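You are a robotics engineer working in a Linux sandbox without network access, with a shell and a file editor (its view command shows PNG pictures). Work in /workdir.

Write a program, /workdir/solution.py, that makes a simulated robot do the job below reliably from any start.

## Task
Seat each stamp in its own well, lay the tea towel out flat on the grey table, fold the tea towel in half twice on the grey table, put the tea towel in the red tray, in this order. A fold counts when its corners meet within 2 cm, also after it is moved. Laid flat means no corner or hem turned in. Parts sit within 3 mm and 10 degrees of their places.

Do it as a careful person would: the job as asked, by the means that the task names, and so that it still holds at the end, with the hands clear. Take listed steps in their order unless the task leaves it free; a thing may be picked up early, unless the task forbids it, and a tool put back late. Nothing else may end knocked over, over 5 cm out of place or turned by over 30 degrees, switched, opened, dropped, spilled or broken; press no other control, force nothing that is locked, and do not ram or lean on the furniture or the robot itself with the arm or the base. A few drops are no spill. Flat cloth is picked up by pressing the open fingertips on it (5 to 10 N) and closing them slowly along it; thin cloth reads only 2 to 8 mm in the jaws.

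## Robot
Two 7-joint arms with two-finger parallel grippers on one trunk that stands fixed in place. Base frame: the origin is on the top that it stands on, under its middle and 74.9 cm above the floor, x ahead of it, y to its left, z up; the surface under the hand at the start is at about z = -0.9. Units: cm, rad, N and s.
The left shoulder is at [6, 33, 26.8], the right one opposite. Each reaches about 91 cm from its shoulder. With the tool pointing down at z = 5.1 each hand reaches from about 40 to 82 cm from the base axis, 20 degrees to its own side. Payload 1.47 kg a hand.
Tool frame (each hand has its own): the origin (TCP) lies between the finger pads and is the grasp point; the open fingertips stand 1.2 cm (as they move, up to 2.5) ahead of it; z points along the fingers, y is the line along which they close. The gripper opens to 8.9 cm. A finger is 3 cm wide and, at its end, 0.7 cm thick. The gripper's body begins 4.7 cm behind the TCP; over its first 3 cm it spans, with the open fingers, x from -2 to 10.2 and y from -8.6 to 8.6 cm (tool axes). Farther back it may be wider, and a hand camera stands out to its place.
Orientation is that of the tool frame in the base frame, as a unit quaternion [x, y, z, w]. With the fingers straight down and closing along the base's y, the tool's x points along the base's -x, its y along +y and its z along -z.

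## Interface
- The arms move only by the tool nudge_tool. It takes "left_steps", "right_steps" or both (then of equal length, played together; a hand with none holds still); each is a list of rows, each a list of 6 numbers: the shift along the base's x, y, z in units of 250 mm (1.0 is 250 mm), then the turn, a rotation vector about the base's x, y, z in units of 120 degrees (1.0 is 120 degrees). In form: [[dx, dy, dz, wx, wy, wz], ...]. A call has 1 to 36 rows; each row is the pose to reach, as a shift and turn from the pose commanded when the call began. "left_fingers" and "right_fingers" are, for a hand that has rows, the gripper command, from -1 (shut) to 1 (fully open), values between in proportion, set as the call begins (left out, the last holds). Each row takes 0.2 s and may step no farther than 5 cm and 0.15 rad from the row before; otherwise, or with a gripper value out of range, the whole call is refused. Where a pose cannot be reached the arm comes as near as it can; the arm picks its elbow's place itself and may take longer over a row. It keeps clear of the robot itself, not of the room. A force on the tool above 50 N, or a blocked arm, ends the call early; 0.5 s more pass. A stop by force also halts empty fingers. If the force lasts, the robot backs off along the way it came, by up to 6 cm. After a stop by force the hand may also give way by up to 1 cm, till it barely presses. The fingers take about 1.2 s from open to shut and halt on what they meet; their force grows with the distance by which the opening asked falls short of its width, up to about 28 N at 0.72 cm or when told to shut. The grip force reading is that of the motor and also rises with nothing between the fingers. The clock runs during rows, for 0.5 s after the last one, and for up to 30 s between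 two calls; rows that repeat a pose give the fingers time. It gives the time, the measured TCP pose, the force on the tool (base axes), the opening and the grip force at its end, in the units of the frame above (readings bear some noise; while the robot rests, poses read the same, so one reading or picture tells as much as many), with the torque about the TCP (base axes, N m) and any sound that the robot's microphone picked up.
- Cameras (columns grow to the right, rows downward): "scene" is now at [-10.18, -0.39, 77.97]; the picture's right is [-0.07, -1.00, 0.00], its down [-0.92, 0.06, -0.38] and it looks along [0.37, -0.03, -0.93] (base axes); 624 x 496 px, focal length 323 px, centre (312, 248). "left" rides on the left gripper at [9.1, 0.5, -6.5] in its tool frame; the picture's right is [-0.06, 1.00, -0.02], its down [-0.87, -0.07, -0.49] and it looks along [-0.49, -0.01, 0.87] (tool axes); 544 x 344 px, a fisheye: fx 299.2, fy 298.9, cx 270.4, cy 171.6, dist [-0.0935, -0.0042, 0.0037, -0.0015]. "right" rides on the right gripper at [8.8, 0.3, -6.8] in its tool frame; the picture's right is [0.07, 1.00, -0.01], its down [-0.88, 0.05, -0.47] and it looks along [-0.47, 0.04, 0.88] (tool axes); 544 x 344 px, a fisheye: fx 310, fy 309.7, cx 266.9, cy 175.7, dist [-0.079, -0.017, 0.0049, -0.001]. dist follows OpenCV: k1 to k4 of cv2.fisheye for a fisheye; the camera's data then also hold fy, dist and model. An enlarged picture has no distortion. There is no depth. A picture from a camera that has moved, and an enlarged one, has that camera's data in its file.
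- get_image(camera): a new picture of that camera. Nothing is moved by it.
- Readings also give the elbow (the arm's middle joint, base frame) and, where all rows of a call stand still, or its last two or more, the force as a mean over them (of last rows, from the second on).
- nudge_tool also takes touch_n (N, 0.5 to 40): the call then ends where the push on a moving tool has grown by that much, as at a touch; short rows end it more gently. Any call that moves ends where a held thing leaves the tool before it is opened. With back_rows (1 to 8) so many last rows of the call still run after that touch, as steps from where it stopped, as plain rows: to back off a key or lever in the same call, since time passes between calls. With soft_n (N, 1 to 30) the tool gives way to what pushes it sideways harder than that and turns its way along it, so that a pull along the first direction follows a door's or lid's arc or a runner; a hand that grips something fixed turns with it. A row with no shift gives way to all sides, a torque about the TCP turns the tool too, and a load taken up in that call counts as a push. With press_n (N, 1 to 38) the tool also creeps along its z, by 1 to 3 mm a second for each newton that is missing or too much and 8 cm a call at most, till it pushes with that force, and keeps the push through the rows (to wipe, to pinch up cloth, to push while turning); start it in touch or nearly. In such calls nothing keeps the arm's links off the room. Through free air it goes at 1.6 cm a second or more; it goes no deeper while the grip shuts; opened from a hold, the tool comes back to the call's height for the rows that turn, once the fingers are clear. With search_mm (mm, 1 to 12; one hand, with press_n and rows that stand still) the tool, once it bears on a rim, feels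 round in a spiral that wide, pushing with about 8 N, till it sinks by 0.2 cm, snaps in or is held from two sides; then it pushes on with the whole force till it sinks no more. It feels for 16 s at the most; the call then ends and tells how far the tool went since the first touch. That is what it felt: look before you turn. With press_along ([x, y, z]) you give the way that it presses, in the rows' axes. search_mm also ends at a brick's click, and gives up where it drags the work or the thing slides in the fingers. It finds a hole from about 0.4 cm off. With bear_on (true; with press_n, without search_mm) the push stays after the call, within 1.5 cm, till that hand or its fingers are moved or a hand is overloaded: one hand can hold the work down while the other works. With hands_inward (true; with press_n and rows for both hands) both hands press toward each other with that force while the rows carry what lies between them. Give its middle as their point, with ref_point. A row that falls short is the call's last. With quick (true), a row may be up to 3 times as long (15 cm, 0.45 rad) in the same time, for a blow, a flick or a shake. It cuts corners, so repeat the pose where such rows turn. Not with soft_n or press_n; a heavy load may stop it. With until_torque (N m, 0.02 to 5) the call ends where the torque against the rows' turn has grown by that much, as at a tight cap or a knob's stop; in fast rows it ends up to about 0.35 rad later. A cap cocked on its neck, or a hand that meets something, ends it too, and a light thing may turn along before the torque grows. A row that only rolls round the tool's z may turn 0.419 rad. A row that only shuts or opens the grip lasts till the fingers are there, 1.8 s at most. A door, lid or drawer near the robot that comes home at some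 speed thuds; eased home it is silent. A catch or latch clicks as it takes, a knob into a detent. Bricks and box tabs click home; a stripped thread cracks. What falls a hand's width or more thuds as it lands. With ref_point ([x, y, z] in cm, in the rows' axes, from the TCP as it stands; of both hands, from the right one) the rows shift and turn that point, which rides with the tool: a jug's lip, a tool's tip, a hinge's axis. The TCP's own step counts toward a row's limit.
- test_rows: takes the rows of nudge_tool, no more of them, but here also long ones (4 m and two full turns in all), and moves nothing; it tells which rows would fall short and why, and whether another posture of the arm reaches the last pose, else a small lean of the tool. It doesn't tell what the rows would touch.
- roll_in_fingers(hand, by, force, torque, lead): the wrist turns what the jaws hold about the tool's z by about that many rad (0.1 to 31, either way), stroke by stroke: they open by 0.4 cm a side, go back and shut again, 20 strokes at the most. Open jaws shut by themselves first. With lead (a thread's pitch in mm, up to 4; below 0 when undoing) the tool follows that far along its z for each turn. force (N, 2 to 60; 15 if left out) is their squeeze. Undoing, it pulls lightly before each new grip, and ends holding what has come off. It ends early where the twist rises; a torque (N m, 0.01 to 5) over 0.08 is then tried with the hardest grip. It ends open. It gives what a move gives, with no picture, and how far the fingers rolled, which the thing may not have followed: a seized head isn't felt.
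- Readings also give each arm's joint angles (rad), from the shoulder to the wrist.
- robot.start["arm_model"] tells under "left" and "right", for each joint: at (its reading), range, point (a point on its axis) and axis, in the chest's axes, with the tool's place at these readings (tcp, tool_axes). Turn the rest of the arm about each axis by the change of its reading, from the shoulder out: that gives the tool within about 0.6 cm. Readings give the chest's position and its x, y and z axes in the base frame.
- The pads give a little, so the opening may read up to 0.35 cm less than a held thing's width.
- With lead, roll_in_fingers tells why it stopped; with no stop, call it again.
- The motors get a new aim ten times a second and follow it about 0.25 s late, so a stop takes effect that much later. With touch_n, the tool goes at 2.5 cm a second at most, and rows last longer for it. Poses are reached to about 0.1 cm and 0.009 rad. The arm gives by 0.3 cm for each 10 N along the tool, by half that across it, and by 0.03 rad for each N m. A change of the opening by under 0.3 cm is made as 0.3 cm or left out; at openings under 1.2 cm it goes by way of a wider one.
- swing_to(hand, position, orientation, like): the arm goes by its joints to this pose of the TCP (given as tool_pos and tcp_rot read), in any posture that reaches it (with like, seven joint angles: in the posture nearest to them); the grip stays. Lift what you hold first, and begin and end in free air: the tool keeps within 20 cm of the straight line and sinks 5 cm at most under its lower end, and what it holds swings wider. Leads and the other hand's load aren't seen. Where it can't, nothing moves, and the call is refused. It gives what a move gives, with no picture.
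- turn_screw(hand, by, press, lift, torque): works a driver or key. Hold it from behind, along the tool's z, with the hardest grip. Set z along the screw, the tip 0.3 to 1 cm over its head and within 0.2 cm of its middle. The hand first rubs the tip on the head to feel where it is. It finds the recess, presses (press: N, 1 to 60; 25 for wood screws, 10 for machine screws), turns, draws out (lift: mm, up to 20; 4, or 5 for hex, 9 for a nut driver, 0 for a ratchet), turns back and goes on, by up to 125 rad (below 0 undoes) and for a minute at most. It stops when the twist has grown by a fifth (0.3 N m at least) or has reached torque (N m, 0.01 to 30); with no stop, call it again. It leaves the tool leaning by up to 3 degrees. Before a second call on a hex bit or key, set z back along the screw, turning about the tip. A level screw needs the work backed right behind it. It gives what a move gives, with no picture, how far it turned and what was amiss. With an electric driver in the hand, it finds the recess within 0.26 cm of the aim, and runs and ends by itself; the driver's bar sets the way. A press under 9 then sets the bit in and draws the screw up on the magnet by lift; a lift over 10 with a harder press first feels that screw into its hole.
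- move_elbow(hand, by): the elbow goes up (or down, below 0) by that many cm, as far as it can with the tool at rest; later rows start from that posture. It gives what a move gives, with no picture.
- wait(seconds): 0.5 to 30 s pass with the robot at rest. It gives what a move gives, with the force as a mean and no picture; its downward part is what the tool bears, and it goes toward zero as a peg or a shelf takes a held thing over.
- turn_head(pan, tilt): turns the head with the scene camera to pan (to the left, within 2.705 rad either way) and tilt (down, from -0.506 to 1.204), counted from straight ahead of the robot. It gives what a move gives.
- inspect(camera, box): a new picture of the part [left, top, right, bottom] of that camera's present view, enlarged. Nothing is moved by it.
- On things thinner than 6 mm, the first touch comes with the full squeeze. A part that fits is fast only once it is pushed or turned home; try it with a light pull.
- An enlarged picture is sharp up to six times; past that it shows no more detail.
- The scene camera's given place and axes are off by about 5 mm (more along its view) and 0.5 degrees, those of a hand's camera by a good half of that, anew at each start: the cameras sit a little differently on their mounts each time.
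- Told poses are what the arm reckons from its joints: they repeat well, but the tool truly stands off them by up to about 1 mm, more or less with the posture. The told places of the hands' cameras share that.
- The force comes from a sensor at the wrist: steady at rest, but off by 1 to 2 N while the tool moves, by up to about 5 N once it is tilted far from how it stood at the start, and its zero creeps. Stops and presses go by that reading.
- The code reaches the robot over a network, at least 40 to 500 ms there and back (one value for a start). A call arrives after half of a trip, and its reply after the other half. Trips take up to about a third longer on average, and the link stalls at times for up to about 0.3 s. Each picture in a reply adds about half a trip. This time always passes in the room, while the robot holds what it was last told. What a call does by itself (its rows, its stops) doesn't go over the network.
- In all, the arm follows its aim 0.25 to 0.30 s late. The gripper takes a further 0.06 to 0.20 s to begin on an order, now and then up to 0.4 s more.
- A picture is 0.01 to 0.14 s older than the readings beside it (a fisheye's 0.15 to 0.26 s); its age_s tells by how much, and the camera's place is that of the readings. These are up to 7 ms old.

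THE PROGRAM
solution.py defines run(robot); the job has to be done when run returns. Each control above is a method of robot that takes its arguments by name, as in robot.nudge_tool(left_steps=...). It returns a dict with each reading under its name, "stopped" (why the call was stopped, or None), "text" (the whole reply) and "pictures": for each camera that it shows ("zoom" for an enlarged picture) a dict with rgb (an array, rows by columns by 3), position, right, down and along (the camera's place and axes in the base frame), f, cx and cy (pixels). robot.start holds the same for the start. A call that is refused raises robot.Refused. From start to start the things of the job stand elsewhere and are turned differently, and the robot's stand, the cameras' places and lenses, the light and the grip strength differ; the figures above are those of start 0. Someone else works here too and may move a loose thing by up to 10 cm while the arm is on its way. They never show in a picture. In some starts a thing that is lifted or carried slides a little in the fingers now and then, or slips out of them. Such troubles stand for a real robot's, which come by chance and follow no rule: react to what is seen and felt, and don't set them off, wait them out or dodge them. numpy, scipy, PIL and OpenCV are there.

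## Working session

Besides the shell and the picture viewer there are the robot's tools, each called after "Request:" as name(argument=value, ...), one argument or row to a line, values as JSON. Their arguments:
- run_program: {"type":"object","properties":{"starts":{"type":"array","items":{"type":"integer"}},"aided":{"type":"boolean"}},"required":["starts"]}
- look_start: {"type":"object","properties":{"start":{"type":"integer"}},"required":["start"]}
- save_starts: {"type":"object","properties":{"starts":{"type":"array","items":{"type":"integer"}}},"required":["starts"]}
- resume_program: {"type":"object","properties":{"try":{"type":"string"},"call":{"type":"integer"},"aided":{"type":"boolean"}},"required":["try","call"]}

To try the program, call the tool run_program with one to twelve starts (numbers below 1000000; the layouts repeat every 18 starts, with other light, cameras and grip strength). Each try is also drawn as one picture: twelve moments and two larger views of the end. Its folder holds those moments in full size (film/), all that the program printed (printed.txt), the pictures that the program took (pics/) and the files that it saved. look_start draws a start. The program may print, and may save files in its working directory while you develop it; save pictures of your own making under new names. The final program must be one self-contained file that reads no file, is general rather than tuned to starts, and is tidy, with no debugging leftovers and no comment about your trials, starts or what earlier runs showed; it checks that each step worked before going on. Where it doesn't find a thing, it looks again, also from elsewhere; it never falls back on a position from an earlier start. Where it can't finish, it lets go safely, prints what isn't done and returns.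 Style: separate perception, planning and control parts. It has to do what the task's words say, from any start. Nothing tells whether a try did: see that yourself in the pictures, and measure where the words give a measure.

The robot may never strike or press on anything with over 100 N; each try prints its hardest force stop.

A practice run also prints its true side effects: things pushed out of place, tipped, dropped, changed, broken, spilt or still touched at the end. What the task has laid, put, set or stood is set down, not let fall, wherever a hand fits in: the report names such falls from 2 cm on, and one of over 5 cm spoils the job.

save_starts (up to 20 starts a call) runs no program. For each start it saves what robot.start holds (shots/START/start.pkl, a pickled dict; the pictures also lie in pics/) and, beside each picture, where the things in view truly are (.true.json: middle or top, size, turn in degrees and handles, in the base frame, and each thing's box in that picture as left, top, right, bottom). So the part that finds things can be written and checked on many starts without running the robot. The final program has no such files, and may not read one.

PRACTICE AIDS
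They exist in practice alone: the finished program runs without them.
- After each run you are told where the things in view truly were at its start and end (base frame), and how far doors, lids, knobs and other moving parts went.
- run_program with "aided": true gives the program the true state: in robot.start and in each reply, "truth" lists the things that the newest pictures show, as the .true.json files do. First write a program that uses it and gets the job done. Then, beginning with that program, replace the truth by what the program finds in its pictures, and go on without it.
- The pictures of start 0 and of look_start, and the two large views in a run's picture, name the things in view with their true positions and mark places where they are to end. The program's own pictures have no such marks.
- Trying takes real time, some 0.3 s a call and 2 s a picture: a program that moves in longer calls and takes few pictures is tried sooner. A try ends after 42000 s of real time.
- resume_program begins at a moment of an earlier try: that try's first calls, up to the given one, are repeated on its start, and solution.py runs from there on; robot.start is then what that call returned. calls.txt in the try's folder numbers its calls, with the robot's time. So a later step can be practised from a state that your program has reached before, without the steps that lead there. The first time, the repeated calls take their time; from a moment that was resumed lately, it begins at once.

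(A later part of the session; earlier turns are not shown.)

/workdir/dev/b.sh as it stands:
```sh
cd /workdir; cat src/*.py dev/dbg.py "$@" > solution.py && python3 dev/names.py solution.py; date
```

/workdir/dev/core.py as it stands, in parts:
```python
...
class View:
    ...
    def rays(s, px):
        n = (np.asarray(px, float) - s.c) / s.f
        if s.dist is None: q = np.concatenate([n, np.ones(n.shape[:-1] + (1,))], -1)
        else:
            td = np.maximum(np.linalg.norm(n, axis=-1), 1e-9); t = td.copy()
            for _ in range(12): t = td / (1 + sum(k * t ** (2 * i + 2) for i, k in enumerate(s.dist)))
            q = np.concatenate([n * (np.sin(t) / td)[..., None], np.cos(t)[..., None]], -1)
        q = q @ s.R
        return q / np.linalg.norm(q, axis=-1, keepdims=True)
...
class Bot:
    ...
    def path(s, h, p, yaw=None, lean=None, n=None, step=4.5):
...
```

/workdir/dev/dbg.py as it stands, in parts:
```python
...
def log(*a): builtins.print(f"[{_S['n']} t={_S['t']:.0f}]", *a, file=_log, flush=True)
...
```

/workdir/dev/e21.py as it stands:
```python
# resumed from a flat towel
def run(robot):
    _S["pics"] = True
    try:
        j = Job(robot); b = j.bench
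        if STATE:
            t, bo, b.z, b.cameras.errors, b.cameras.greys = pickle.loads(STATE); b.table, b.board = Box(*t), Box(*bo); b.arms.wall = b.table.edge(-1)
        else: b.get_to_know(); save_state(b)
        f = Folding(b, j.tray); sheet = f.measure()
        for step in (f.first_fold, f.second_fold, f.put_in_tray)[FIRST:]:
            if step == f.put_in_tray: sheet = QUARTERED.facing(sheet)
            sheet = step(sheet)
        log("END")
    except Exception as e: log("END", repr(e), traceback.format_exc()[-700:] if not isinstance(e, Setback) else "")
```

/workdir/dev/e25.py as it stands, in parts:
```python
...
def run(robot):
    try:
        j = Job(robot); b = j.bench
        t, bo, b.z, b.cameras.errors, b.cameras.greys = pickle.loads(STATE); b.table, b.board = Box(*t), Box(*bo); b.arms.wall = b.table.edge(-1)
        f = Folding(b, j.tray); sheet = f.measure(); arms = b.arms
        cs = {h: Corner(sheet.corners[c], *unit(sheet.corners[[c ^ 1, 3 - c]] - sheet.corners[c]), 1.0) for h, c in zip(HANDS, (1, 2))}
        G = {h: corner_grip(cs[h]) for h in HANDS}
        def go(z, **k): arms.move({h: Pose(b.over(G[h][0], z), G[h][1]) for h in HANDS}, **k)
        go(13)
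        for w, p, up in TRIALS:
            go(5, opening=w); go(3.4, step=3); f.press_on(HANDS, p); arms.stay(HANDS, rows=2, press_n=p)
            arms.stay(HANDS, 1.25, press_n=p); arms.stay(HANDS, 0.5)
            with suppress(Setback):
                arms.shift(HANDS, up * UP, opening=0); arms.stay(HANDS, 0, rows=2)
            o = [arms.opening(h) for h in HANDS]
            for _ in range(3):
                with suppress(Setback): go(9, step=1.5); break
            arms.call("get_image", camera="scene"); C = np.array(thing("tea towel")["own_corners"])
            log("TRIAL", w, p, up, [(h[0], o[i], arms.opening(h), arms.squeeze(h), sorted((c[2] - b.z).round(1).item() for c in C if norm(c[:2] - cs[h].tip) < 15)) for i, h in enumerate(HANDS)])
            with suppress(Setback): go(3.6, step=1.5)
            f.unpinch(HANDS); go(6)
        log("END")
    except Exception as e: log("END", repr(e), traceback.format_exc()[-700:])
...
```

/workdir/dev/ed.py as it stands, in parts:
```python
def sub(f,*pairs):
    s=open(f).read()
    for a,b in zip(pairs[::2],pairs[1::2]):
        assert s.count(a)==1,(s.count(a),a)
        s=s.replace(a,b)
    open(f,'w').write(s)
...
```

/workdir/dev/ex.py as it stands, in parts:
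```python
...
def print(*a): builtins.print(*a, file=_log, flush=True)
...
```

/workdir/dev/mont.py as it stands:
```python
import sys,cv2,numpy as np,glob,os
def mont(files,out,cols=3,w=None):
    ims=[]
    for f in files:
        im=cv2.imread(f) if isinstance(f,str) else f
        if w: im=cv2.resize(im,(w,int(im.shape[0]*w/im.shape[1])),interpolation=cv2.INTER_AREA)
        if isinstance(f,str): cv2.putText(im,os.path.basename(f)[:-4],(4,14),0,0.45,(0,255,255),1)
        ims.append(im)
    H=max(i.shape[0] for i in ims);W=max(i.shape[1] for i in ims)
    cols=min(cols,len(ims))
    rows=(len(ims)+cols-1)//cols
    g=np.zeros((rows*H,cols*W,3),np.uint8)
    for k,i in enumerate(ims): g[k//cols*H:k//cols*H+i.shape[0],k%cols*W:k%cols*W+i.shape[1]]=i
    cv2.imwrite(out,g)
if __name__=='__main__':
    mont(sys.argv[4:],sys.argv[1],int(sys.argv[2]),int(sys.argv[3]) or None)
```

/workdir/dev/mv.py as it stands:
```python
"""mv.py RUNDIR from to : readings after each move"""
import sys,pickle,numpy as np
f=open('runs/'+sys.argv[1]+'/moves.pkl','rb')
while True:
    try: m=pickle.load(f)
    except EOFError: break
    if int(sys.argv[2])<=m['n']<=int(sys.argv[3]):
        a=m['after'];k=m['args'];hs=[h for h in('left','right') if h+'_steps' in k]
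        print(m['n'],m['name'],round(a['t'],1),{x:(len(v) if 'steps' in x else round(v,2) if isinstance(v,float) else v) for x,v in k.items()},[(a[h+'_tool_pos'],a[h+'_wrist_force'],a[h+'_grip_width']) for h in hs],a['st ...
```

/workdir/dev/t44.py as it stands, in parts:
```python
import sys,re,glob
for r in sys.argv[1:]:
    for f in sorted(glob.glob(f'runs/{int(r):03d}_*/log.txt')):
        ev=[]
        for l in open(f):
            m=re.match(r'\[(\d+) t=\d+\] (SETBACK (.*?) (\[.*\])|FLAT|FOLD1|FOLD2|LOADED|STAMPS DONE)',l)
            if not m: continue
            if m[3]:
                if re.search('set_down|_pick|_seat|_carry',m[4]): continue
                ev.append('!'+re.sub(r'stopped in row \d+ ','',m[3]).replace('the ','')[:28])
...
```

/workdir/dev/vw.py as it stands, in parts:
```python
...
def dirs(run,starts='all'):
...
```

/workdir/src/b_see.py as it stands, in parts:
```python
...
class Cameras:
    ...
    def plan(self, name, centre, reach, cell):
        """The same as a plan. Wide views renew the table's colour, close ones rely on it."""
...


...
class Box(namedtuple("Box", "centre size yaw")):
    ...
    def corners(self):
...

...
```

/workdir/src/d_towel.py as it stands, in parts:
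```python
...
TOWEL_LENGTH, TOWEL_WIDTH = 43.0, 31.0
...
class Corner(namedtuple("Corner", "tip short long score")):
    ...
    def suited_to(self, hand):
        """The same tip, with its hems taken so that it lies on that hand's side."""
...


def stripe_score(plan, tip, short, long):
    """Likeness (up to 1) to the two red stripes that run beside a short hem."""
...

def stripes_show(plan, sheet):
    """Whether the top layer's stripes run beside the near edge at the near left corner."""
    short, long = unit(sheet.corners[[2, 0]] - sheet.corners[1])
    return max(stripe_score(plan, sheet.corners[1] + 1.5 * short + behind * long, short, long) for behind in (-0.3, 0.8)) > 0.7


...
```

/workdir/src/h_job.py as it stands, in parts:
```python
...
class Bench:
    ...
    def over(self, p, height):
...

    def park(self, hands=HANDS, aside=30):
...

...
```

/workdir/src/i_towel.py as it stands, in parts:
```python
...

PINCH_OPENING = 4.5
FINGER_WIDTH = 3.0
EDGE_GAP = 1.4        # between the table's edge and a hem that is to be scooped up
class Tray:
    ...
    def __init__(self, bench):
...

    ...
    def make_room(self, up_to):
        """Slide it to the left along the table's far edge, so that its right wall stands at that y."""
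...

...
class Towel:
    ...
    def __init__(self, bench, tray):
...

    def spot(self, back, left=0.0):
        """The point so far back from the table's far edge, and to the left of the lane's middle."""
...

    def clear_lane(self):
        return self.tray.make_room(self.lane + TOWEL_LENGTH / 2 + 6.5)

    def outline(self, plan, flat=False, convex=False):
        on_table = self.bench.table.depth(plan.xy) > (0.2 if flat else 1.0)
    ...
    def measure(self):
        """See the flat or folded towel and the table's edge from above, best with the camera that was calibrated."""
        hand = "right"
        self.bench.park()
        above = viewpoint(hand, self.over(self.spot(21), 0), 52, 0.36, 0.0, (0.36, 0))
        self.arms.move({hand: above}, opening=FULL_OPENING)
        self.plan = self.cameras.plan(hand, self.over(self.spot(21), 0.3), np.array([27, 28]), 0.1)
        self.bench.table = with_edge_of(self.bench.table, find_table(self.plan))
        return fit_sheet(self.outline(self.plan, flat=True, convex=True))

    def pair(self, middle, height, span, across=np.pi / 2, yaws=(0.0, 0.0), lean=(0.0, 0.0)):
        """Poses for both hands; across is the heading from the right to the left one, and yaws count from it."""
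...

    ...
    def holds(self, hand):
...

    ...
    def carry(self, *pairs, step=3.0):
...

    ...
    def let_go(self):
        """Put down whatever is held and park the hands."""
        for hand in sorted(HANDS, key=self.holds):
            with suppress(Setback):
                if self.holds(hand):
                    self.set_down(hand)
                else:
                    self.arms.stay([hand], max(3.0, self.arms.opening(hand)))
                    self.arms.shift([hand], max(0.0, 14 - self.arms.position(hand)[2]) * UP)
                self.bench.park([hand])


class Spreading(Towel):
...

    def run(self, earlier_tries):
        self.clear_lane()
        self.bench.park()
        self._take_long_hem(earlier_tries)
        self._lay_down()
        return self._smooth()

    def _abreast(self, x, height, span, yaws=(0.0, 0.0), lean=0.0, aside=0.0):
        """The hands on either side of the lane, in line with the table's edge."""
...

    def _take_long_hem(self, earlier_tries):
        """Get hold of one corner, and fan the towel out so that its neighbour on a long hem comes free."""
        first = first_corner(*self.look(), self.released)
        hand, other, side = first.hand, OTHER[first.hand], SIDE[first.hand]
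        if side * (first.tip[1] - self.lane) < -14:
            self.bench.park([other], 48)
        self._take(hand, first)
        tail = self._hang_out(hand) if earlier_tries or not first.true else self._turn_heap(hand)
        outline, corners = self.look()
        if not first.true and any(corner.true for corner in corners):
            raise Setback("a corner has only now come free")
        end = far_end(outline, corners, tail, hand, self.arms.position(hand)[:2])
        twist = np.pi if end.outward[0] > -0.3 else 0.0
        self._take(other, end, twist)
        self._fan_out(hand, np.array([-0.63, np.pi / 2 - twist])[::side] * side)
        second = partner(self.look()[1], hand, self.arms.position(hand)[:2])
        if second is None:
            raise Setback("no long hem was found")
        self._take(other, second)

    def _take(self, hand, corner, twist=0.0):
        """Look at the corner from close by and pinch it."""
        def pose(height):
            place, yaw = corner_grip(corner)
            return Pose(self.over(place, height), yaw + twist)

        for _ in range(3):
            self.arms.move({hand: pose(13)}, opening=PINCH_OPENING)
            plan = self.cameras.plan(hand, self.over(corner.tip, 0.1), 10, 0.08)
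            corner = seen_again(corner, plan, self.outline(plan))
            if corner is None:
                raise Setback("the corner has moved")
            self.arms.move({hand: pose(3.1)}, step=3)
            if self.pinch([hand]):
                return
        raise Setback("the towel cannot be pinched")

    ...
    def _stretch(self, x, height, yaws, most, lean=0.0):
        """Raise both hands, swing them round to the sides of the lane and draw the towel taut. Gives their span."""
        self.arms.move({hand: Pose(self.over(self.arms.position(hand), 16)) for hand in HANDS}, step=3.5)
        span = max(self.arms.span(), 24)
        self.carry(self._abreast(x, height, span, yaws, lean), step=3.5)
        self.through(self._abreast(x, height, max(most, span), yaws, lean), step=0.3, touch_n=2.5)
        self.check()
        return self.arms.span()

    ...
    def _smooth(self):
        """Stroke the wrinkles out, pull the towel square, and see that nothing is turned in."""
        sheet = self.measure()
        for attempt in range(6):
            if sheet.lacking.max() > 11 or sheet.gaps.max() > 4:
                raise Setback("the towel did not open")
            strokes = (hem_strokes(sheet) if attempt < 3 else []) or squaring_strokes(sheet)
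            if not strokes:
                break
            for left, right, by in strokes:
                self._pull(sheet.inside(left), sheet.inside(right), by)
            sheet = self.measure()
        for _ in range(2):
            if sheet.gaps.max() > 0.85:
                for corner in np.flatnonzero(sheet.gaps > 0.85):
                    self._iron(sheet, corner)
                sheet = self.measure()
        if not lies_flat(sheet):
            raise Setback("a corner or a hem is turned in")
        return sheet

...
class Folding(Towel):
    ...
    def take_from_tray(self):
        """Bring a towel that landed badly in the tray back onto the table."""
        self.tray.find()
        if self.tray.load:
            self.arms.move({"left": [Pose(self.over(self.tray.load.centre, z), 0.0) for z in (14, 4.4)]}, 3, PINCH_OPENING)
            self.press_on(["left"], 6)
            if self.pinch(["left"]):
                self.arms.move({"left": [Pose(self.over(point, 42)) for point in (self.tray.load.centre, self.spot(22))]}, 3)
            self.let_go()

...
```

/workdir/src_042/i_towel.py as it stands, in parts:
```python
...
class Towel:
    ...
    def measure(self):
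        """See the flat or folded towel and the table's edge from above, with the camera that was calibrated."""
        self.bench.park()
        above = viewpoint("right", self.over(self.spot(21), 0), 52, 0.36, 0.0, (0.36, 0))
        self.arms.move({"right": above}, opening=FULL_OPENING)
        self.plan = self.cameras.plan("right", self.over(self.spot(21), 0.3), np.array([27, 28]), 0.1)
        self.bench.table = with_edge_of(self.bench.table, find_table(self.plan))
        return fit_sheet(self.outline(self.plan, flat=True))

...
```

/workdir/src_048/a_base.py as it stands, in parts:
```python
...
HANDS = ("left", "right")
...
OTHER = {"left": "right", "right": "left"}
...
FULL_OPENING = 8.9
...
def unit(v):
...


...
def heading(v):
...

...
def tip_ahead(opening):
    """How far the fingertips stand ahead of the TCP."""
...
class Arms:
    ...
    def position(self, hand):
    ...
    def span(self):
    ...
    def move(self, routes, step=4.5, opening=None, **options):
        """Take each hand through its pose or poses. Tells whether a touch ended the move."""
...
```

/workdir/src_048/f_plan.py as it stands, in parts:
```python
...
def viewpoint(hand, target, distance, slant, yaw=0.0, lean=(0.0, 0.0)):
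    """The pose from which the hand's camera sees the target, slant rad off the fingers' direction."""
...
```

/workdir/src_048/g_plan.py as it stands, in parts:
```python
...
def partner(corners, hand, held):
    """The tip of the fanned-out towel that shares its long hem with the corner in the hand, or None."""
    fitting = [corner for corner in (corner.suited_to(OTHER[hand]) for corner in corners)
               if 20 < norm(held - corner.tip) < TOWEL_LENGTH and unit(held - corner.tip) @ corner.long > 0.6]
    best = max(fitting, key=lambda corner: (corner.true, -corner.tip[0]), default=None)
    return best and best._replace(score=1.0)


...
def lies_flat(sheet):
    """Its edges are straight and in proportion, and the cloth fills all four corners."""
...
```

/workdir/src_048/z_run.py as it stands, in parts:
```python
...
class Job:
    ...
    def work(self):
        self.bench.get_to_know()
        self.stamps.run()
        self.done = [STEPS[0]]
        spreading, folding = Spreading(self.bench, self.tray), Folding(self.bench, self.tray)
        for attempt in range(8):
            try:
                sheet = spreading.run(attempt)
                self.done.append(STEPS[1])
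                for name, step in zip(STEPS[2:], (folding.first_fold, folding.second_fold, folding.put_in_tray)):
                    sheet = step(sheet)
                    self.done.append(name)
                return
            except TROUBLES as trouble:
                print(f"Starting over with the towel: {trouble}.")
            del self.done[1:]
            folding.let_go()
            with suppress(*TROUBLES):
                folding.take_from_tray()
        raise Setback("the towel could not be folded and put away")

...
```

```bash
cd /workdir; cat runs/050_start1081/log.txt | cut -c1-200 | tail -30
```

```text
[7 t=677] END AttributeError("'NoneType' object has no attribute 'depth'") ); sheet = f.measure(); arms = b.arms
                                    ~~~~~~~~~^^
  File "solution.py", line 2230, in g
    r = f(self, *a, **k)
  File "solution.py", line 1691, in measure
    return fit_sheet(self.outline(self.plan, flat=True, convex=True))
                     ~~~~~~~~~~~~^^^^^^^^^^^^^^^^^^^^^^^^^^^^^^^^^^^
  File "solution.py", line 1673, in outline
    mask = towel_mask(plan, on_table & (self.bench.board.depth(plan.xy) < 0), self.tray.box, convex)
  File "solution.py", line 880, in towel_mask
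    walls = tray_mask(plan) | (tray.depth(plan.xy) > -2) & (plan.red > 0.3)
                               ^^^^^^^^^^
AttributeError: 'NoneType' object has no attribute 'depth'
```

```bash
cd /workdir; sed -i 's/f = Folding(b, j.tray); sheet/j.tray.find(); f = Folding(b, j.tray); sheet/' dev/e25.py dev/e21.py; sh dev/b.sh dev/full.py dev/state.py dev/e25.py
```

```text
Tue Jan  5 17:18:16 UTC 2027
```

Request:
resume_program(
  try="048_start1081",
  call=400,
  aided=true,
)

```text
start 1081: the program ran to its end; ended at 931 s after 186 calls; force stops 0; side effects: gift tray was pushed out of place; picture: runs/051_start1081/film.png
truly, at the start (base frame, cm): yellow star stamp middle [42.1, -38.3, 2.0], turned 102.0 degrees; green triangle stamp middle [56.6, -28.7, 1.4], turned -71.0 degrees; red round stamp middle [44.3, -45.3, 2.0], turned 54.0 degrees; blue square stamp middle [47.6, -29.3, 2.0], turned 0.0 degrees; teal hexagon stamp middle [41.4, -30.6, 2.0], turned 18.0 degrees; pink heart stamp middle [54.4, -41.9, 2.0], turned 113.0 degrees; tea towel middle [36.3, 5.9, 1.3], its own corners [[22.9, 2.3, -0.5], [39.0, 1.6, -0.5], [46.1, 12.9, -0.5], [31.4, 5.8, 3.9]], 23% lying open; grey table top [19.7, -2.9, -0.6], turned -90.0 degrees; red tray top [38.5, 32.2, -0.2], turned -90.0 degrees; wooden stamp holder middle [32.7, -39.7, 1.1], turned 102.0 degrees; grey project board middle [39.2, -38.3, -0.1], turned 102.0 degrees; red tray middle [38.5, 32.2, 0.8], turned 90.0 degrees
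truly, at the end (base frame, cm): yellow star stamp middle [31.2, -46.0, 3.0], turned 102.0 degrees; green triangle stamp middle [30.3, -39.8, 3.0], turned -17.0 degrees; red round stamp middle [28.9, -34.7, 3.0], turned 53.0 degrees; blue square stamp middle [37.0, -44.7, 3.0], turned 13.0 degrees; teal hexagon stamp middle [35.7, -39.1, 3.0], turned 42.0 degrees; pink heart stamp middle [34.5, -33.3, 3.0], turned 103.0 degrees; tea towel middle [34.7, -0.9, -0.2], its own corners [[24.5, 18.2, 0.4], [27.8, -21.5, -0.5], [28.4, -21.0, 0.8], [30.2, 20.7, 0.0]], 50% lying open; grey table top [19.7, -2.9, -0.6], turned -90.0 degrees; red tray top [42.0, 40.9, -0.2], turned -89.0 degrees; grey project board middle [39.2, -38.3, -0.1], turned 102.0 degrees; wooden stamp holder middle [32.9, -39.7, 1.1], turned 103.0 degrees; red tray middle [42.0, 40.9, 0.8], turned 91.0 degrees
```

```bash
cd /workdir; cat runs/051_start1081/log.txt | cut -c1-200 | tail -30
```

```text
[9 t=679] TRAY [42.26 40.9 ] [27.09 24.15] 1.0 None
[13 t=686] SHEET [[46.7, 22.4], [30.7, 22.3], [30.9, -21.2], [46.5, -21.5]] sides [15.97 43.49 15.59 43.83] skew -0.22 gaps [0.63 0.17 0.14 0.5 ] dent 0.4
[24 t=703] TRIAL 2.2 6 0.3 [('l', 0.0, 0.0, 22.7, [0.2, 0.4]), ('r', 0.0, 0.0, 22.9, [0.2, 1.2])]
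[38 t=723]   STOP stopped in row 3 (right hand): the held thing left the tool; the commanded pose is now the measured one
[38 t=723] SETBACK stopped in row 3 (right hand): the held thing left the tool; the commanded pose is now the measured one ['run', 'go', '_move', 'move']
[40 t=724] TRIAL 2.2 10 0.3 [('l', 0.0, 0.0, 22.6, [0.2, 0.3]), ('r', 0.0, 0.0, 22.7, [0.2, 1.2])]
[56 t=747] TRIAL 2.8 4 0.3 [('l', 0.0, 0.0, 23.2, [0.2, 0.3]), ('r', 0.65, 0.22, 27.9, [0.1, 5.6])]
[70 t=767]   STOP stopped in row 3 (left hand): the held thing left the tool; the commanded pose is now the measured one
[70 t=767] SETBACK stopped in row 3 (left hand): the held thing left the tool; the commanded pose is now the measured one ['run', 'go', '_move', 'move']
[72 t=768] TRIAL 2.8 7 0.3 [('l', 0.0, 0.0, 22.5, [0.3, 0.4]), ('r', 0.32, 0.25, 28.4, [0.1, 6.4])]
[86 t=788]   STOP stopped in row 3 (left hand): the held thing left the tool; the commanded pose is now the measured one
[86 t=788] SETBACK stopped in row 3 (left hand): the held thing left the tool; the commanded pose is now the measured one ['run', 'go', '_move', 'move']
[88 t=789] TRIAL 2.8 10 0.3 [('l', 0.0, 0.0, 22.8, [0.3, 0.4]), ('r', 0.43, 0.25, 27.5, [0.1, 7.5])]
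[104 t=812] TRIAL 3.4 4 0.3 [('l', 0.22, 0.22, 27.8, [0.1, 7.1]), ('r', 0.25, 0.25, 27.7, [0.1, 5.4])]
[119 t=832] TRIAL 3.4 7 0.3 [('l', 0.47, 0.5, 5.0, [7.6, 9.2]), ('r', 0.32, 0.36, 5.9, [0.1, 5.3])]
[134 t=854] TRIAL 3.4 10 0.3 [('l', 0.25, 0.25, 27.5, [0.7, 6.3]), ('r', 0.25, 0.25, 28.0, [0.1, 5.5])]
[150 t=878] TRIAL 4.5 3 0.3 [('l', 0.32, 0.32, 7.8, [1.1, 6.8]), ('r', 0.43, 0.43, 28.1, [5.0, 5.9])]
[166 t=901] TRIAL 4.5 5 0.3 [('l', 0.4, 0.36, 6.1, [1.1, 7.1]), ('r', 0.65, 0.65, 11.0, [5.1, 6.0])]
[181 t=923] TRIAL 4.5 10 0.3 [('l', 0.61, 0.29, 27.9, [1.0, 6.9]), ('r', 0.61, 0.47, 28.2, [4.6, 5.9])]
[186 t=931] END
```

```bash
cd /workdir; python3 dev/t44.py 038 039 040 041 | cut -c1-200; grep -E "LOOK|SETBACK|SPAN|PINCH" runs/048_start1049/log.txt | cut -c1-170 | tail -24
```

```text
038_start21 !hands would meet !no corner was free !no long hem was found !(left hand): held thing left
038_start24 F 1 !towel is not in sight !towel is not in sight 2 L
038_start25 !towel is not in sight !a corner or a hem is turned  !(left hand): held thing left F 1 2 L
038_start26 !a corner or a hem is turned  !no long hem was found !no corner was free !corner has moved
038_start27 !towel did not open !(right hand): held thing lef !towel cannot be pinched !hands would meet !(right hand): held thing lef !towel cannot be pinched !hands would meet F 1 2 L
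038_start35 F 1 2 !(left hand): held thing left !towel is not in fingers
039_start39 !not seated: round
039_start41  F 1 2 !towel does not come to table !towel did not open !hands would meet F 1 2 L 
039_start44 !not seated: star
039_start48  F 1 !towel is not in sight 2 L 
039_start50 !not seated: star
040_start44 !toppled on purpose !stamp is not in fingers !not seated: square
040_start55 !toppled on purpose !(right hand): arm was blocke
040_start56 !(right hand): held thing lef !right elbow has no room
040_start57 !toppled on purpose 
040_start58 !toppled on purpose !stamp is not in fingers !stamp is not in fingers 
040_start59 !toppled on purpose !stamp is not in fingers !stamp is not in fingers !stamp is not in fingers !stamp is not in fingers 
040_start61 !(right hand): held thing lef 
040_start62 !toppled on purpose !stamp is not in fingers !stamp is not in fingers !stamp is not in fingers !stamp is not in fingers !not seated: square
040_start63 !toppled on purpose !stamp is not in fingers !stamp is not in fingers !stamp is not in fingers !stamp is not in fingers !stamp is not in fingers !stamp is not in fingers !not seated: hexag
041_start68 !not seated: triangle, hexago
[241 t=339] LOOK 626 [([32.2, -2.4], 0.89, 'r'), ([37.4, 11.0], 0.87, 'l')]
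[252 t=355] PINCH True [('r', [35.21, -1.27, 0.44], 0.23, 26.3)]
[255 t=360] SPAN 35.0
[327 t=483] SETBACK the towel's corners do not meet ['first_fold', '_fold', '_take_far_edge', '_in_shape']
[348 t=506] LOOK 1269 [([21.8, -22.9], 0.85, 'r'), ([52.9, 19.4], 0.87, 'r'), ([21.4, 20.2], 0.78, 'l')]
[360 t=526] PINCH True [('r', [51.1, 15.51, 0.03], 0.23, 25.7)]
[365 t=538] LOOK 682 [([22.4, 4.7], 0.77, 'r')]
[376 t=554] PINCH True [('l', [24.71, 2.61, 0.6], 0.23, 26.7)]
[379 t=563] SPAN 47.0
[389 t=581] LOOK 705 [([57.2, 22.1], 0.77, 'r'), ([35.3, 6.8], 0.57, 'l'), ([34.3, -10.7], 0.86, 'r')]
[399 t=596] PINCH True [('l', [37.25, -12.01, 0.39], 0.23, 25.7)]
[402 t=601] SPAN 23.1
[402 t=601] SETBACK this is not a long hem ['_sr2', 'run', '_lay_down']
[403 t=603] SETBACK stopped in row 10 (right hand): the held thing left the tool; the commanded pose is now the measured one ['set_down', 'go', '_move', 'move']
[424 t=627] LOOK 313 []
[434 t=640] PINCH True [('l', [40.05, 6.48, 0.58], 0.55, 5.4)]
[439 t=651] LOOK 260 [([33.9, 6.3], 0.84, 'r')]
[439 t=651] SETBACK a corner has only now come free ['_sr2', 'run', '_take_long_hem']
[465 t=680] LOOK 327 [([57.2, 20.1], 0.89, 'r'), ([52.6, 20.8], 0.81, 'l'), ([34.8, 7.1], 0.85, 'r')]
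[475 t=693] PINCH True [('l', [52.59, 16.53, 0.54], 0.32, 26.0)]
[480 t=704] LOOK 443 [([27.6, 11.2], 0.88, 'r')]
[490 t=717] PINCH True [('r', [30.25, 10.4, 0.32], 0.23, 25.9)]
[491 t=718] SETBACK the hands would meet ['through', '_move', 'move', '_mind_hands']
[491 t=718] SETBACK the hands would meet ['go', '_move', 'move', '_mind_hands']
```

```bash
cd /workdir; cat dev/vw.py; cat dev/t48.py
```

```text
"""vw.py RUN starts(comma|all) regex(on 'n cam tag stack') cols width [pick e.g. -1 or 0:3]"""
import sys,glob,re,pickle,cv2,numpy as np
sys.path.insert(0,'dev')
from mont import mont
def load(d):
    out=[]
    try:
        with open(d+'/views.pkl','rb') as f:
            while True:
                try: out.append(pickle.load(f))
                except EOFError: break
    except FileNotFoundError: pass
    return out
def dec(p):
    p=dict(p);p['rgb']=cv2.imdecode(p['rgb'],1);return p
def dirs(run,starts='all'):
    ds=sorted(glob.glob(f'runs/{int(run):03d}_*'),key=lambda d:int(re.findall(r'start(\d+)',d)[0]))
    return ds if starts=='all' else [d for s in starts.split(',') for d in ds if re.findall(r'start(\d+)',d)[0]==s]
def key(p): return f"{p['n']} {p['cam']} {p['tag']} {' '.join(p['stack'])}"
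if __name__=='__main__':
    ims=[]
    for d in dirs(sys.argv[1],sys.argv[2]):
        V=[p for p in load(d) if re.search(sys.argv[3],key(p))]
        if len(sys.argv)>6:
            s=sys.argv[6]; V=V[slice(*[int(x) if x else None for x in s.split(':')])] if ':' in s else V[int(s):][:1]
        for p in V:
            im=dec(p)['rgb'][...,::-1];w=int(sys.argv[5]);im=cv2.resize(im,(w,im.shape[0]*w//im.shape[1]),interpolation=cv2.INTER_AREA)
            cv2.putText(im,f"s{d.split('start')[1]} {p['n']} {p['cam'][0]} {p['tag']}",(3,12),0,0.42,(255,0,255),1);ims.append(im)
    print(len(ims));mont(ims,'out/m.png',int(sys.argv[4]))
"""partner choice after the fan-out"""
import sys; sys.path.insert(0,'dev')
from t45 import *
ims=[]
for r in sys.argv[1:]:
  for d in dirs(r):
    if not os.path.exists(d+'/state.pkl'): continue
    L=open(d+'/log.txt').read()
    for p in load(d):
        if kind(p)!='look' or 'tea towel' not in p['truth']: continue
        prev=[m for m in re.findall(r'\[(\d+) t=\d+\] (SPAN|LOOK|SETBACK)',L) if int(m[0])<p['n']]
        if not prev or prev[-1][1]!='SPAN': continue
        R=p['readings']; hand=min(HANDS,key=lambda h:R[h+'_grip_width']); held=np.array(R[hand+'_tool_pos'][:2])
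        pl,T,C,o=make(d,p,1); o=o(); cs=find_corners(pl,o); i=norm(C[:,:2]-held).argmin(); j=i^1
        s=partner(cs,hand,held); ok=s is not None and norm(s.tip-C[j,:2])<3.5
        tag=f"{r}:{d.split('start')[1]}:{p['n']}"
        if not ok:
            print(tag,hand[0],'held off',norm(C[i,:2]-held).round(1),'true',C[j],'chosen',s and s.tip.round(1))
            k=0.8; im=cv2.resize(np.uint8(pl.rgb[...,::-1]),None,fx=k,fy=k); px=lambda q:np.int32((np.asarray(q)[...,:2]-pl.low)/pl.cell*k)[...,::-1].copy()
            cv2.polylines(im,[px(o)],True,(0,0,0),1)
            for n,c in enumerate(px(C)): cv2.circle(im,tuple(map(int,c)),4,(0,200,0) if n==j else (255,0,255),-1)
            if s: cv2.circle(im,tuple(map(int,px(s.tip))),8,(255,0,0),2)
            im=im[::-1,::-1].copy(); cv2.putText(im,tag,(3,12),0,0.42,(255,0,255),1); ims.append(im)
        else: print('ok',end=' ')
mont(ims,'out/m.png',4)
```

```bash
cd /workdir; python3 dev/vw.py 048 1049 'scene .* look' 5 380; python3 dev/mv.py 048_start1049 489 493 | cut -c1-250
```

```text
10
489 nudge_tool 716.1 {'right_steps': 2, 'right_fingers': -1.0} [([30.4, 10.54, 1.6], [0.5, 0.9, 3.1], 0.23)] 
490 nudge_tool 717.1 {'right_steps': 2} [([30.23, 10.41, 2.87], [0.0, 0.4, -0.3], 0.23)] 
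491 nudge_tool 718.4 {'left_steps': 4, 'right_steps': 4} [([57.89, 13.97, 14.99], [-0.7, 0.7, 0.5], 0.2), ([30.2, 10.4, 15.04], [0.1, 0.4, -0.7], 0.23)] 
492 nudge_tool 720.0 {'left_steps': 1, 'left_fingers': 0.35} [([57.88, 13.99, 14.98], [-0.6, 0.8, 0.5], 5.97)] 
493 nudge_tool 721.4 {'left_steps': 4} [([57.9, 13.98, 24.98], [-0.5, 0.5, 0.3], 5.97)] 
```

View /workdir/out/m.png

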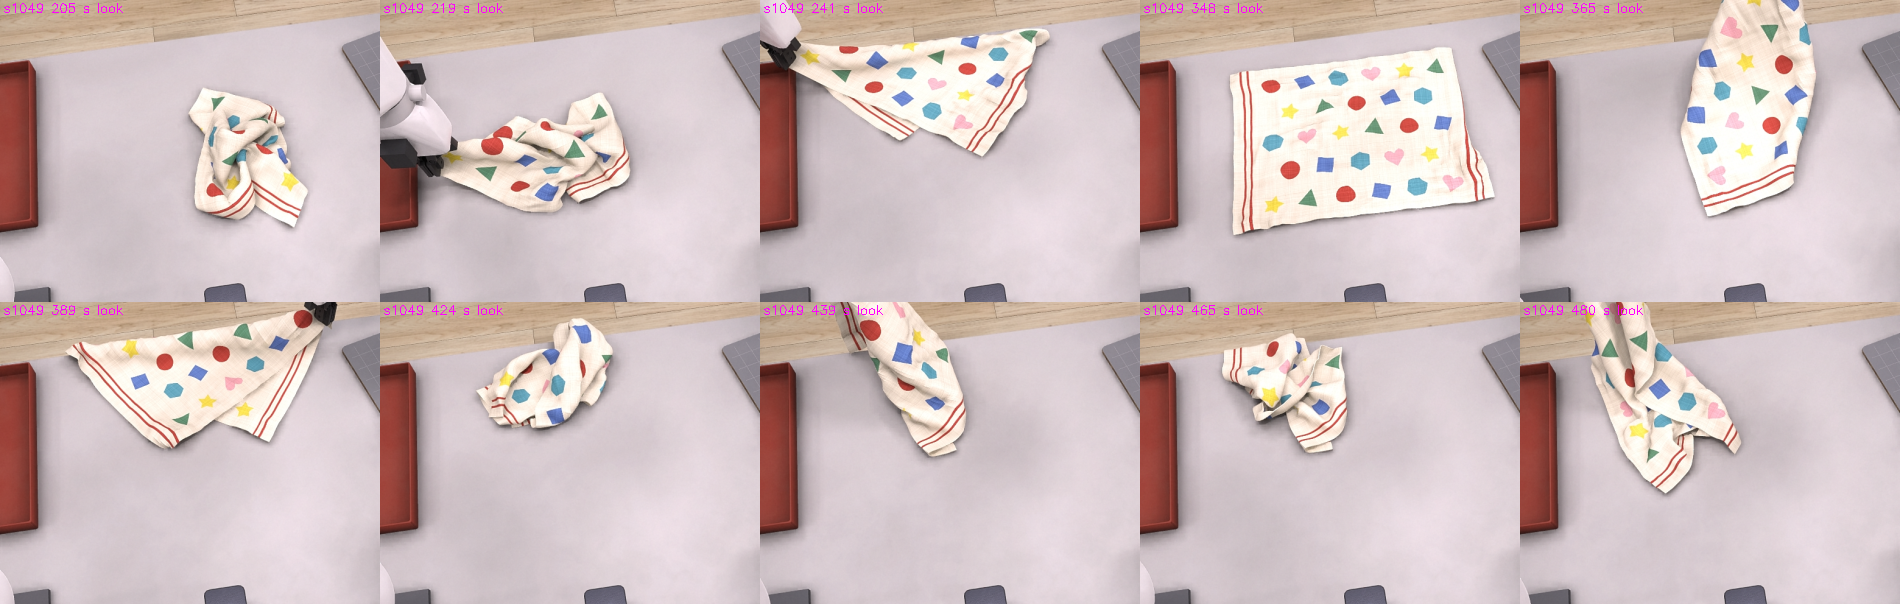

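```bash
cd /workdir; cat dev/ed.py; cat > /tmp/e.py <<'E'
import sys; sys.path.insert(0,'dev')
from ed import *
sub('src/i_towel.py','''        span = max(self.arms.span(), 24)
        self.carry(self._abreast(x, height, span, yaws, lean), step=3.5)
''','''        span, (left, right) = max(self.arms.span(), 24), (self.arms.position(hand)[:2] for hand in HANDS)
        halfway = self.pair((left + right) / 4 + (x / 2, self.lane / 2), (16 + height) / 2, span,
                            heading(unit(left - right) + (0, 1)), np.subtract(yaws, np.pi / 2), (lean / 2, 0.0))
        self.carry(halfway, self._abreast(x, height, span, yaws, lean), step=3.5)
''',
'''key=self.holds):''','''key=lambda hand: (self.holds(hand), self.arms.position(hand)[0])):''',
'''        """See the flat or folded towel and the table's edge from above, best with the camera that was calibrated."""
        hand = "right"
        self.bench.park()
        above = viewpoint(hand, self.over(self.spot(21), 0), 52, 0.36, 0.0, (0.36, 0))
        self.arms.move({hand: above}, opening=FULL_OPENING)
        self.plan = self.cameras.plan(hand, self''','''        """See the flat or folded towel and the table's edge from above, with the camera that was calibrated."""
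        self.bench.park()
        above = viewpoint("right", self.over(self.spot(21), 0), 52, 0.36, 0.0, (0.36, 0))
        self.arms.move({"right": above}, opening=FULL_OPENING)
        self.plan = self.cameras.plan("right", self''',
'''PINCH_OPENING = 4.5
''','''WIDE_PINCH = 4.5      # an opening that gathers all the layers under the fingers
NARROW_PINCH = 3.4    # one that takes the top layer alone
''',
'''3, PINCH_OPENING)''','''3, WIDE_PINCH)''',
'''    def run(self, earlier_tries):
        self.clear_lane()
        self.bench.park()
        self._take_long_hem(earlier_tries)
''','''    def __init__(self, bench, tray, handled):
        super().__init__(bench, tray)
        self.handled = handled      # whether it may lie in folds from an earlier go

    def run(self):
        self.tray.make_room(self.lane + TOWEL_LENGTH / 2 + 6.5)
        self.bench.park()
        self._take_long_hem()
''',
'''    def clear_lane(self):
        return self.tray.make_room(self.lane + TOWEL_LENGTH / 2 + 6.5)

''','',
'def _take_long_hem(self, earlier_tries)','def _take_long_hem(self)',
'if earlier_tries or not','if self.handled or not',
'''        for _ in range(3):
            self.arms.move({hand: pose(13)}, opening=PINCH_OPENING)
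''','''        for opening in np.linspace(NARROW_PINCH if self.handled else WIDE_PINCH, WIDE_PINCH, 4):
            self.arms.move({hand: pose(13)}, opening=opening)
''',
'''            self.arms.move({hand: pose(3.1)}, step=3)
''','''            self.arms.move({hand: pose(tip_ahead(opening) + 0.85)}, step=3)
''',
'''        if not lies_flat(sheet):
''','''        if not (lies_flat(sheet) and all(stripes_at(self.plan, sheet, corner, corner ^ 1) > 0.55 for corner in range(4))):
''')
sub('src/d_towel.py','''def stripes_show(plan, sheet):
    """Whether the top layer's stripes run beside the near edge at the near left corner."""
    short, long = unit(sheet.corners[[2, 0]] - sheet.corners[1])
    return max(stripe_score(plan, sheet.corners[1] + 1.5 * short + behind * long, short, long) for behind in (-0.3, 0.8)) > 0.7
''','''def stripes_at(plan, sheet, corner, neighbour):
    """How clearly (up to 1) the stripes run from that corner beside the edge that leads to its neighbour."""
    tip = sheet.corners[corner]
    short, long = unit(sheet.corners[[neighbour, neighbour - 2]] - tip)
    return max(stripe_score(plan, tip + 1.5 * short + behind * long, short, long) for behind in (-0.3, 0.8))


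def stripes_show(plan, sheet):
    """Whether the top layer's stripes run beside the near edge at the near left corner."""
    return stripes_at(plan, sheet, 1, 2) > 0.7
''')
sub('src/g_plan.py','''    fitting = [corner for corner in (corner.suited_to(OTHER[hand]) for corner in corners)
               if 20 <''','''    corners = [corner.suited_to(OTHER[hand]) for corner in corners if corner.hand != hand or not corner.true]
    fitting = [corner for corner in corners
               if 24 <''')
E
python3 /tmp/e.py; grep -n -A3 "def tip_ahead" src/a_base.py; grep -n "released" src/*.py
```

```text
def sub(f,*pairs):
    s=open(f).read()
    for a,b in zip(pairs[::2],pairs[1::2]):
        assert s.count(a)==1,(s.count(a),a)
        s=s.replace(a,b)
    open(f,'w').write(s)
def between(f,a,b,new):
    s=open(f).read(); assert s.count(a)==1,(s.count(a),a)
    i=s.index(a); j=s.index(b,i+1) if b else len(s)
    open(f,'w').write(s[:i]+new+s[j:])
91:def tip_ahead(opening):
92-    """How far the fingertips stand ahead of the TCP."""
93-    return np.interp(opening, (3, 4, 6, FULL_OPENING), (TIP, 2.48, 2.15, 1.29))
94-
src/i_towel.py:80:        self.released = np.array([self.edge, self.lane])      # where the fingers last let go of it
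src/i_towel.py:152:        self.released = np.mean([self.arms.position(hand)[:2] for hand in hands], 0)
src/i_towel.py:206:        first = first_corner(*self.look(), self.released)
```

```bash
cd /workdir; cat > dev/t50.py <<'E'
"""measured sides after each fold against the true spread"""
import sys,re,numpy as np
sys.path.insert(0,'dev')
from vw import dirs
R=[]
for run in sys.argv[2:]:
  for D in dirs(run):
    s=re.findall(r'start(\d+)',D)[0]; S={}
    for l in open(D+'/log.txt'):
        tag=l.split('] ')[1].split()[0] if '] ' in l else ''
        if tag=='SHEET': sides=np.array(l.split('sides [')[1].split(']')[0].split(),float)
        if tag in('FLAT','FOLD1','FOLD2','HOME') and ' C ' in l:
            C=np.array(eval(l.split(' C ')[1].split(' yaw')[0])); n=np.linalg.norm
            S[tag]=(sides,max(n(C[0]-C[3]),n(C[1]-C[2])) if tag=='FOLD1' else n(C-C[:,None],axis=-1).max(),np.ptp(C,axis=0))
    if sys.argv[1] in S:
        a=S[sys.argv[1]]; R.append((a[1],f"{run}:{s} {a[0].round(1)} true {a[1]:.1f} {a[2].round(1)} fold1 {S['FOLD1'][1]:.1f} home {S['HOME'][1] if 'HOME' in S else 0:.1f}"))
R.sort(reverse=True)
for r in R[:16]: print(r[1])
print(len(R),np.percentile([r[0] for r in R],(25,50,75,90)).round(1))
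E
python3 dev/t50.py FOLD2 039 040 041 048; python3 dev/t50.py FOLD1 039 040 041 048 | head -8
```

```text
039:47 [20.4 16.2 20.1 15.8] true 7.8 [7.7 0.6 0.8] fold1 0.5 home 13.9
048:1002 [21.2 17.5 22.  16. ] true 2.5 [0.8 2.4 0.2] fold1 0.9 home 2.5
048:1096 [21.8 15.5 21.4 15.8] true 2.4 [2.1 1.4 0.6] fold1 1.3 home 1.8
048:1013 [21.5 16.6 22.  15.7] true 2.0 [0.4 1.8 0.7] fold1 1.7 home 1.9
041:65 [21.7 16.2 21.4 16. ] true 1.8 [0.2 1.1 1.6] fold1 1.6 home 1.8
039:45 [22.3 16.6 21.4 16.3] true 1.7 [1.6 1.5 1.4] fold1 2.0 home 2.2
039:51 [22.2 16.2 20.7 15.7] true 1.5 [1.  1.2 0.9] fold1 1.3 home 2.0
039:37 [22.1 15.9 21.7 16.2] true 1.5 [1.2 0.9 0.8] fold1 2.1 home 1.6
048:1019 [21.8 16.2 21.8 15.8] true 1.5 [0.6 1.1 1.1] fold1 0.8 home 1.6
041:25 [21.7 15.8 21.1 16.3] true 1.5 [1.1 1.  0.7] fold1 1.2 home 1.4
041:29 [21.8 16.3 21.4 16. ] true 1.5 [0.9 1.2 1. ] fold1 1.2 home 1.5
041:66 [21.5 15.8 21.5 16.2] true 1.4 [1.2 0.4 0.7] fold1 1.1 home 1.8
039:48 [21.4 16.  22.  16.2] true 1.3 [1.  0.8 0.6] fold1 0.5 home 1.2
039:36 [21.6 15.8 21.8 15.6] true 1.3 [0.4 1.1 0.7] fold1 0.6 home 1.2
039:41 [21.6 16.4 21.6 15.9] true 1.3 [1.2 0.9 0.3] fold1 1.0 home 1.5
041:69 [21.2 15.4 21.3 15.6] true 1.3 [1.2 0.5 0.4] fold1 0.5 home 1.4
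27 [1.  1.3 1.5 2.1]
039:37 [15.2 43.2 15.7 43.4] true 2.1 [ 2.5 42.   1.6] fold1 2.1 home 1.6
039:45 [15.7 42.4 15.8 43.9] true 2.0 [ 1.1 41.8  1.8] fold1 2.0 home 2.2
048:1013 [15.4 43.2 15.9 43.7] true 1.7 [ 1.2 42.4  1.1] fold1 1.7 home 1.9
041:41 [15.2 43.1 16.1 44.4] true 1.6 [ 0.7 42.6  1.5] fold1 1.6 home 2.2
041:65 [15.6 42.7 15.9 44. ] true 1.6 [ 1.2 42.4  1.6] fold1 1.6 home 1.8
048:1081 [15.8 43.4 15.6 43.7] true 1.3 [ 0.3 42.8  1.3] fold1 1.3 home 0.6
048:1096 [15.6 43.1 15.2 43.6] true 1.3 [ 1.5 43.4  0.9] fold1 1.3 home 1.8
039:51 [15.9 43.1 16.1 43.8] true 1.3 [ 1.3 42.7  0.9] fold1 1.3 home 2.0
```

```bash
cd /workdir; cat > /tmp/e.py <<'E'
import sys; sys.path.insert(0,'dev')
from ed import *
sub('src/i_towel.py','''    def __init__(self, bench, tray, handled):
        super().__init__(bench, tray)
        self.handled = handled      # whether it may lie in folds from an earlier go

    def run(self):
''','''    handled = False       # whether it may lie in folds from an earlier go

    def run(self, handled):
        self.handled = handled
''','''tip_ahead(opening) + 0.85''','''tip_ahead(opening) + 0.7''')
sub('src/z_run.py','range(8)','range(12)','spreading.run(attempt)','spreading.run(handled=attempt > 0)')
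E
python3 /tmp/e.py; cat dev/rel.py | head -30; python3 dev/rel.py 041 all FOLD2,HOME; python3 dev/rel.py 048 all FOLD2,HOME
```

```text
"""rel.py RUN starts|all [stages e.g. 123] [first stage]: true corners relative to the fingertips (s, p) and to each other (b, l), table frame"""
import sys,re,glob,numpy as np
sys.path.insert(0,'dev')
from vw import dirs
def turned(v,a): c,s=np.cos(a),np.sin(a); return np.array([v[0]*c-v[1]*s,v[0]*s+v[1]*c,v[2]])
f=lambda v:'(%.1f %.1f %.1f)'%tuple(v)
stages=sys.argv[3] if len(sys.argv)>3 else '123'
for D in dirs(sys.argv[1],sys.argv[2]):
    st=int(sys.argv[4]) if len(sys.argv)>4 else 0;out='';s=re.findall(r'start(\d+)',D)[0]
    for l in open(D+'/log.txt'):
        tag=l.split('] ')[1].split()[0] if '] ' in l else ''
        if tag=='FLAT': st=0
        if tag in('SCOOP','FEET'):
            H=eval(l.split(tag)[1]); st+=tag=='SCOOP'
        if tag in('scooped','released','laid') and str(min(st,3)) in stages and ' C ' in l and st:
            C=np.array(eval(l.split(' C ')[1].split(' yaw')[0])); yaw=float(l.split(' yaw ')[1].split()[0])
            if tag=='scooped':
                dist=np.linalg.norm(C[:,None]-np.array([h[1] for h in H]),axis=-1)
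                held=sorted([(i,dist[i].argmin()) for i in range(4) if dist[i].min()<9],key=lambda a:(a[1],-C[a[0],2])); rest=[i for i in range(4) if i not in dict(held)]
                out+=f'\ns{s} #{st} '+' '.join(str(h[2]) for h in H)
            if tag=='scooped': out+=f' {tag[0]} '+''.join(f(turned(C[i]-H[h][1],-yaw)) for i,h in held)
            elif st==1: out+=f' {tag[0]} '+''.join(f(turned(C[i]-C[min(rest,key=lambda j:np.linalg.norm(C[j]-C[i]))],-yaw)) for i,h in held)
            else: out+=f' {tag[0]} '+''.join(f(turned(C[i]-C[C[:,2].argmin()],-yaw)) for i in np.argsort(-C[:,2])[:3])+' all %.1f'%np.linalg.norm(C-C[:,None],axis=-1).max()
    print(out.strip())
s25 #2 0.27 0.32 s (0.8 1.3 1.5)(0.7 0.5 1.5) r (0.8 -0.4 0.7)(0.9 -1.1 0.5)(1.1 -0.3 0.2) all 1.5 l (0.8 -0.4 0.7)(0.8 -1.0 0.4)(1.1 -0.3 0.2) all 1.4
s29 #2 0.29 0.23 s (0.8 0.7 1.5)(0.7 0.3 1.5) r (0.7 -0.5 1.0)(0.9 -0.9 0.7)(0.6 0.3 0.1) all 1.5 l (0.7 -0.5 1.0)(0.8 -0.9 0.7)(0.6 0.3 0.1) all 1.4
s41 #2 0.27 0.27 s (0.8 1.4 1.6)(0.8 1.3 1.5) r (0.7 0.9 0.6)(0.2 0.6 0.1)(0.8 1.1 0.1) all 1.4 l (0.7 0.9 0.5)(0.1 0.6 0.1)(0.7 1.1 0.1) all 1.3
s47 #2 0.32 0.28 s (0.7 1.1 1.5)(0.8 0.6 1.3) r (0.9 -0.1 0.8)(1.0 -0.6 0.7)(0.8 -0.0 0.2) all 1.4 l (0.9 -0.1 0.8)(1.0 -0.5 0.7)(0.8 -0.0 0.2) all 1.3
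s64 #2 0.27 0.24 s (0.5 1.7 1.4)(0.6 1.5 1.3) r (1.1 0.1 0.6)(1.1 0.3 0.2)(0.7 0.0 0.1) all 1.3 l (1.0 0.1 0.6)(1.0 0.3 0.2)(0.6 0.1 0.1) all 1.2
s65 #2 0.27 0.27 s (0.8 0.2 1.7)(0.8 1.1 1.6) r (0.1 -0.3 1.7)(0.1 -1.2 1.5)(0.0 0.0 0.2) all 1.9 l (0.1 -0.3 1.6)(0.2 -1.1 1.3)(0.0 0.0 0.2) all 1.7
s66 #2 0.28 0.24 s (0.9 0.6 1.7)(0.8 1.3 1.5) r (1.1 0.1 0.8)(0.9 -0.4 0.5)(0.7 -0.1 0.2) all 1.4 l (1.2 0.1 0.7)(0.9 -0.3 0.4)(0.8 -0.1 0.1) all 1.4
s67 #2 0.23 0.23 s (0.6 1.6 1.4)(0.5 1.4 1.4) r (0.4 -0.4 0.5)(0.4 -0.4 0.4)(0.0 -0.3 0.2) all 0.8 l (0.5 -0.3 0.5)(0.5 -0.4 0.4)(0.1 -0.2 0.2) all 0.8

s69 #2 0.28 0.32 s (0.9 1.0 1.6)(0.8 1.1 1.4) r (1.2 0.3 0.4)(0.0 -0.2 0.2)(1.0 0.2 0.2) all 1.3 l (1.1 0.4 0.4)(0.0 -0.1 0.2)(0.9 0.2 0.2) all 1.2
s70 #2 0.27 0.23 s (0.7 0.8 1.6)(0.7 1.2 1.4) r (1.0 -0.0 0.8)(0.9 -0.2 0.4)(0.6 -0.1 0.2) all 1.3 l (0.9 -0.0 0.7)(0.9 -0.2 0.4)(0.6 -0.1 0.2) all 1.1
s71 #2 0.28 0.28 s (0.9 1.5 1.7)(0.7 1.2 1.6) r (-0.2 -0.3 0.4)(-0.1 -0.6 0.2)(0.2 -0.2 0.1) all 0.6 l (-0.1 -0.3 0.4)(0.0 -0.6 0.2)(0.2 -0.2 0.1) all 0.6
s73 #2 0.28 0.28 s (0.7 1.3 1.6)(0.8 1.3 1.5) r (0.0 0.1 0.8)(0.0 0.3 0.4)(0.2 -0.1 0.2) all 0.8 l (0.1 0.2 0.7)(0.0 0.3 0.4)(0.2 -0.1 0.2) all 0.7
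s1002 #2 0.28 0.28 s (0.8 1.8 1.8)(0.6 2.5 1.2) r (0.8 2.4 0.3)(0.8 0.4 0.1)(0.0 0.0 0.0) all 2.5 l (0.8 2.4 0.2)(0.7 0.4 0.1)(0.0 0.0 0.0) all 2.5
s1004 #2 0.29 0.26 s (0.8 1.5 1.4)(0.7 1.4 1.4) r (-0.3 0.2 1.0)(-0.3 0.2 0.3)(-0.0 -0.1 0.1) all 1.1 l (-0.2 0.3 0.9)(-0.2 0.2 0.3)(0.0 0.0 0.1) all 1.0
s1013 #2 0.27 0.24 s (0.5 1.0 1.1)(0.5 1.9 0.8) r (0.5 1.8 0.7)(0.3 0.5 0.1)(0.2 1.0 0.1) all 2.0 l (0.4 1.8 0.7)(0.3 0.5 0.1)(0.2 1.0 0.1) all 2.0
s1019 #2 0.32 0.24 s (0.8 0.9 1.7)(0.8 1.5 1.6) r (-0.6 -0.4 1.1)(-0.6 -1.1 0.8)(-0.3 0.0 0.2) all 1.5 l (-0.6 -0.4 1.1)(-0.6 -1.1 0.8)(-0.2 0.0 0.2) all 1.5





s1081 #2 0.4 0.25 s (0.7 1.7 1.8)(0.8 1.3 1.6) r (-0.2 -0.3 0.5)(-0.3 0.2 0.3)(0.2 -0.0 0.2) all 0.6 l (-0.3 -0.3 0.4)(-0.3 0.1 0.3)(0.1 -0.0 0.1) all 0.6
s1096 #2 0.29 0.29 s (1.4 0.6 2.6)(1.0 1.2 1.7) r (-0.4 -0.7 0.6)(0.6 -0.3 0.2)(0.0 0.0 0.0) all 2.5 l (-0.6 -0.8 0.6)(0.5 -0.3 0.2)(0.0 0.0 0.0) all 2.4
```

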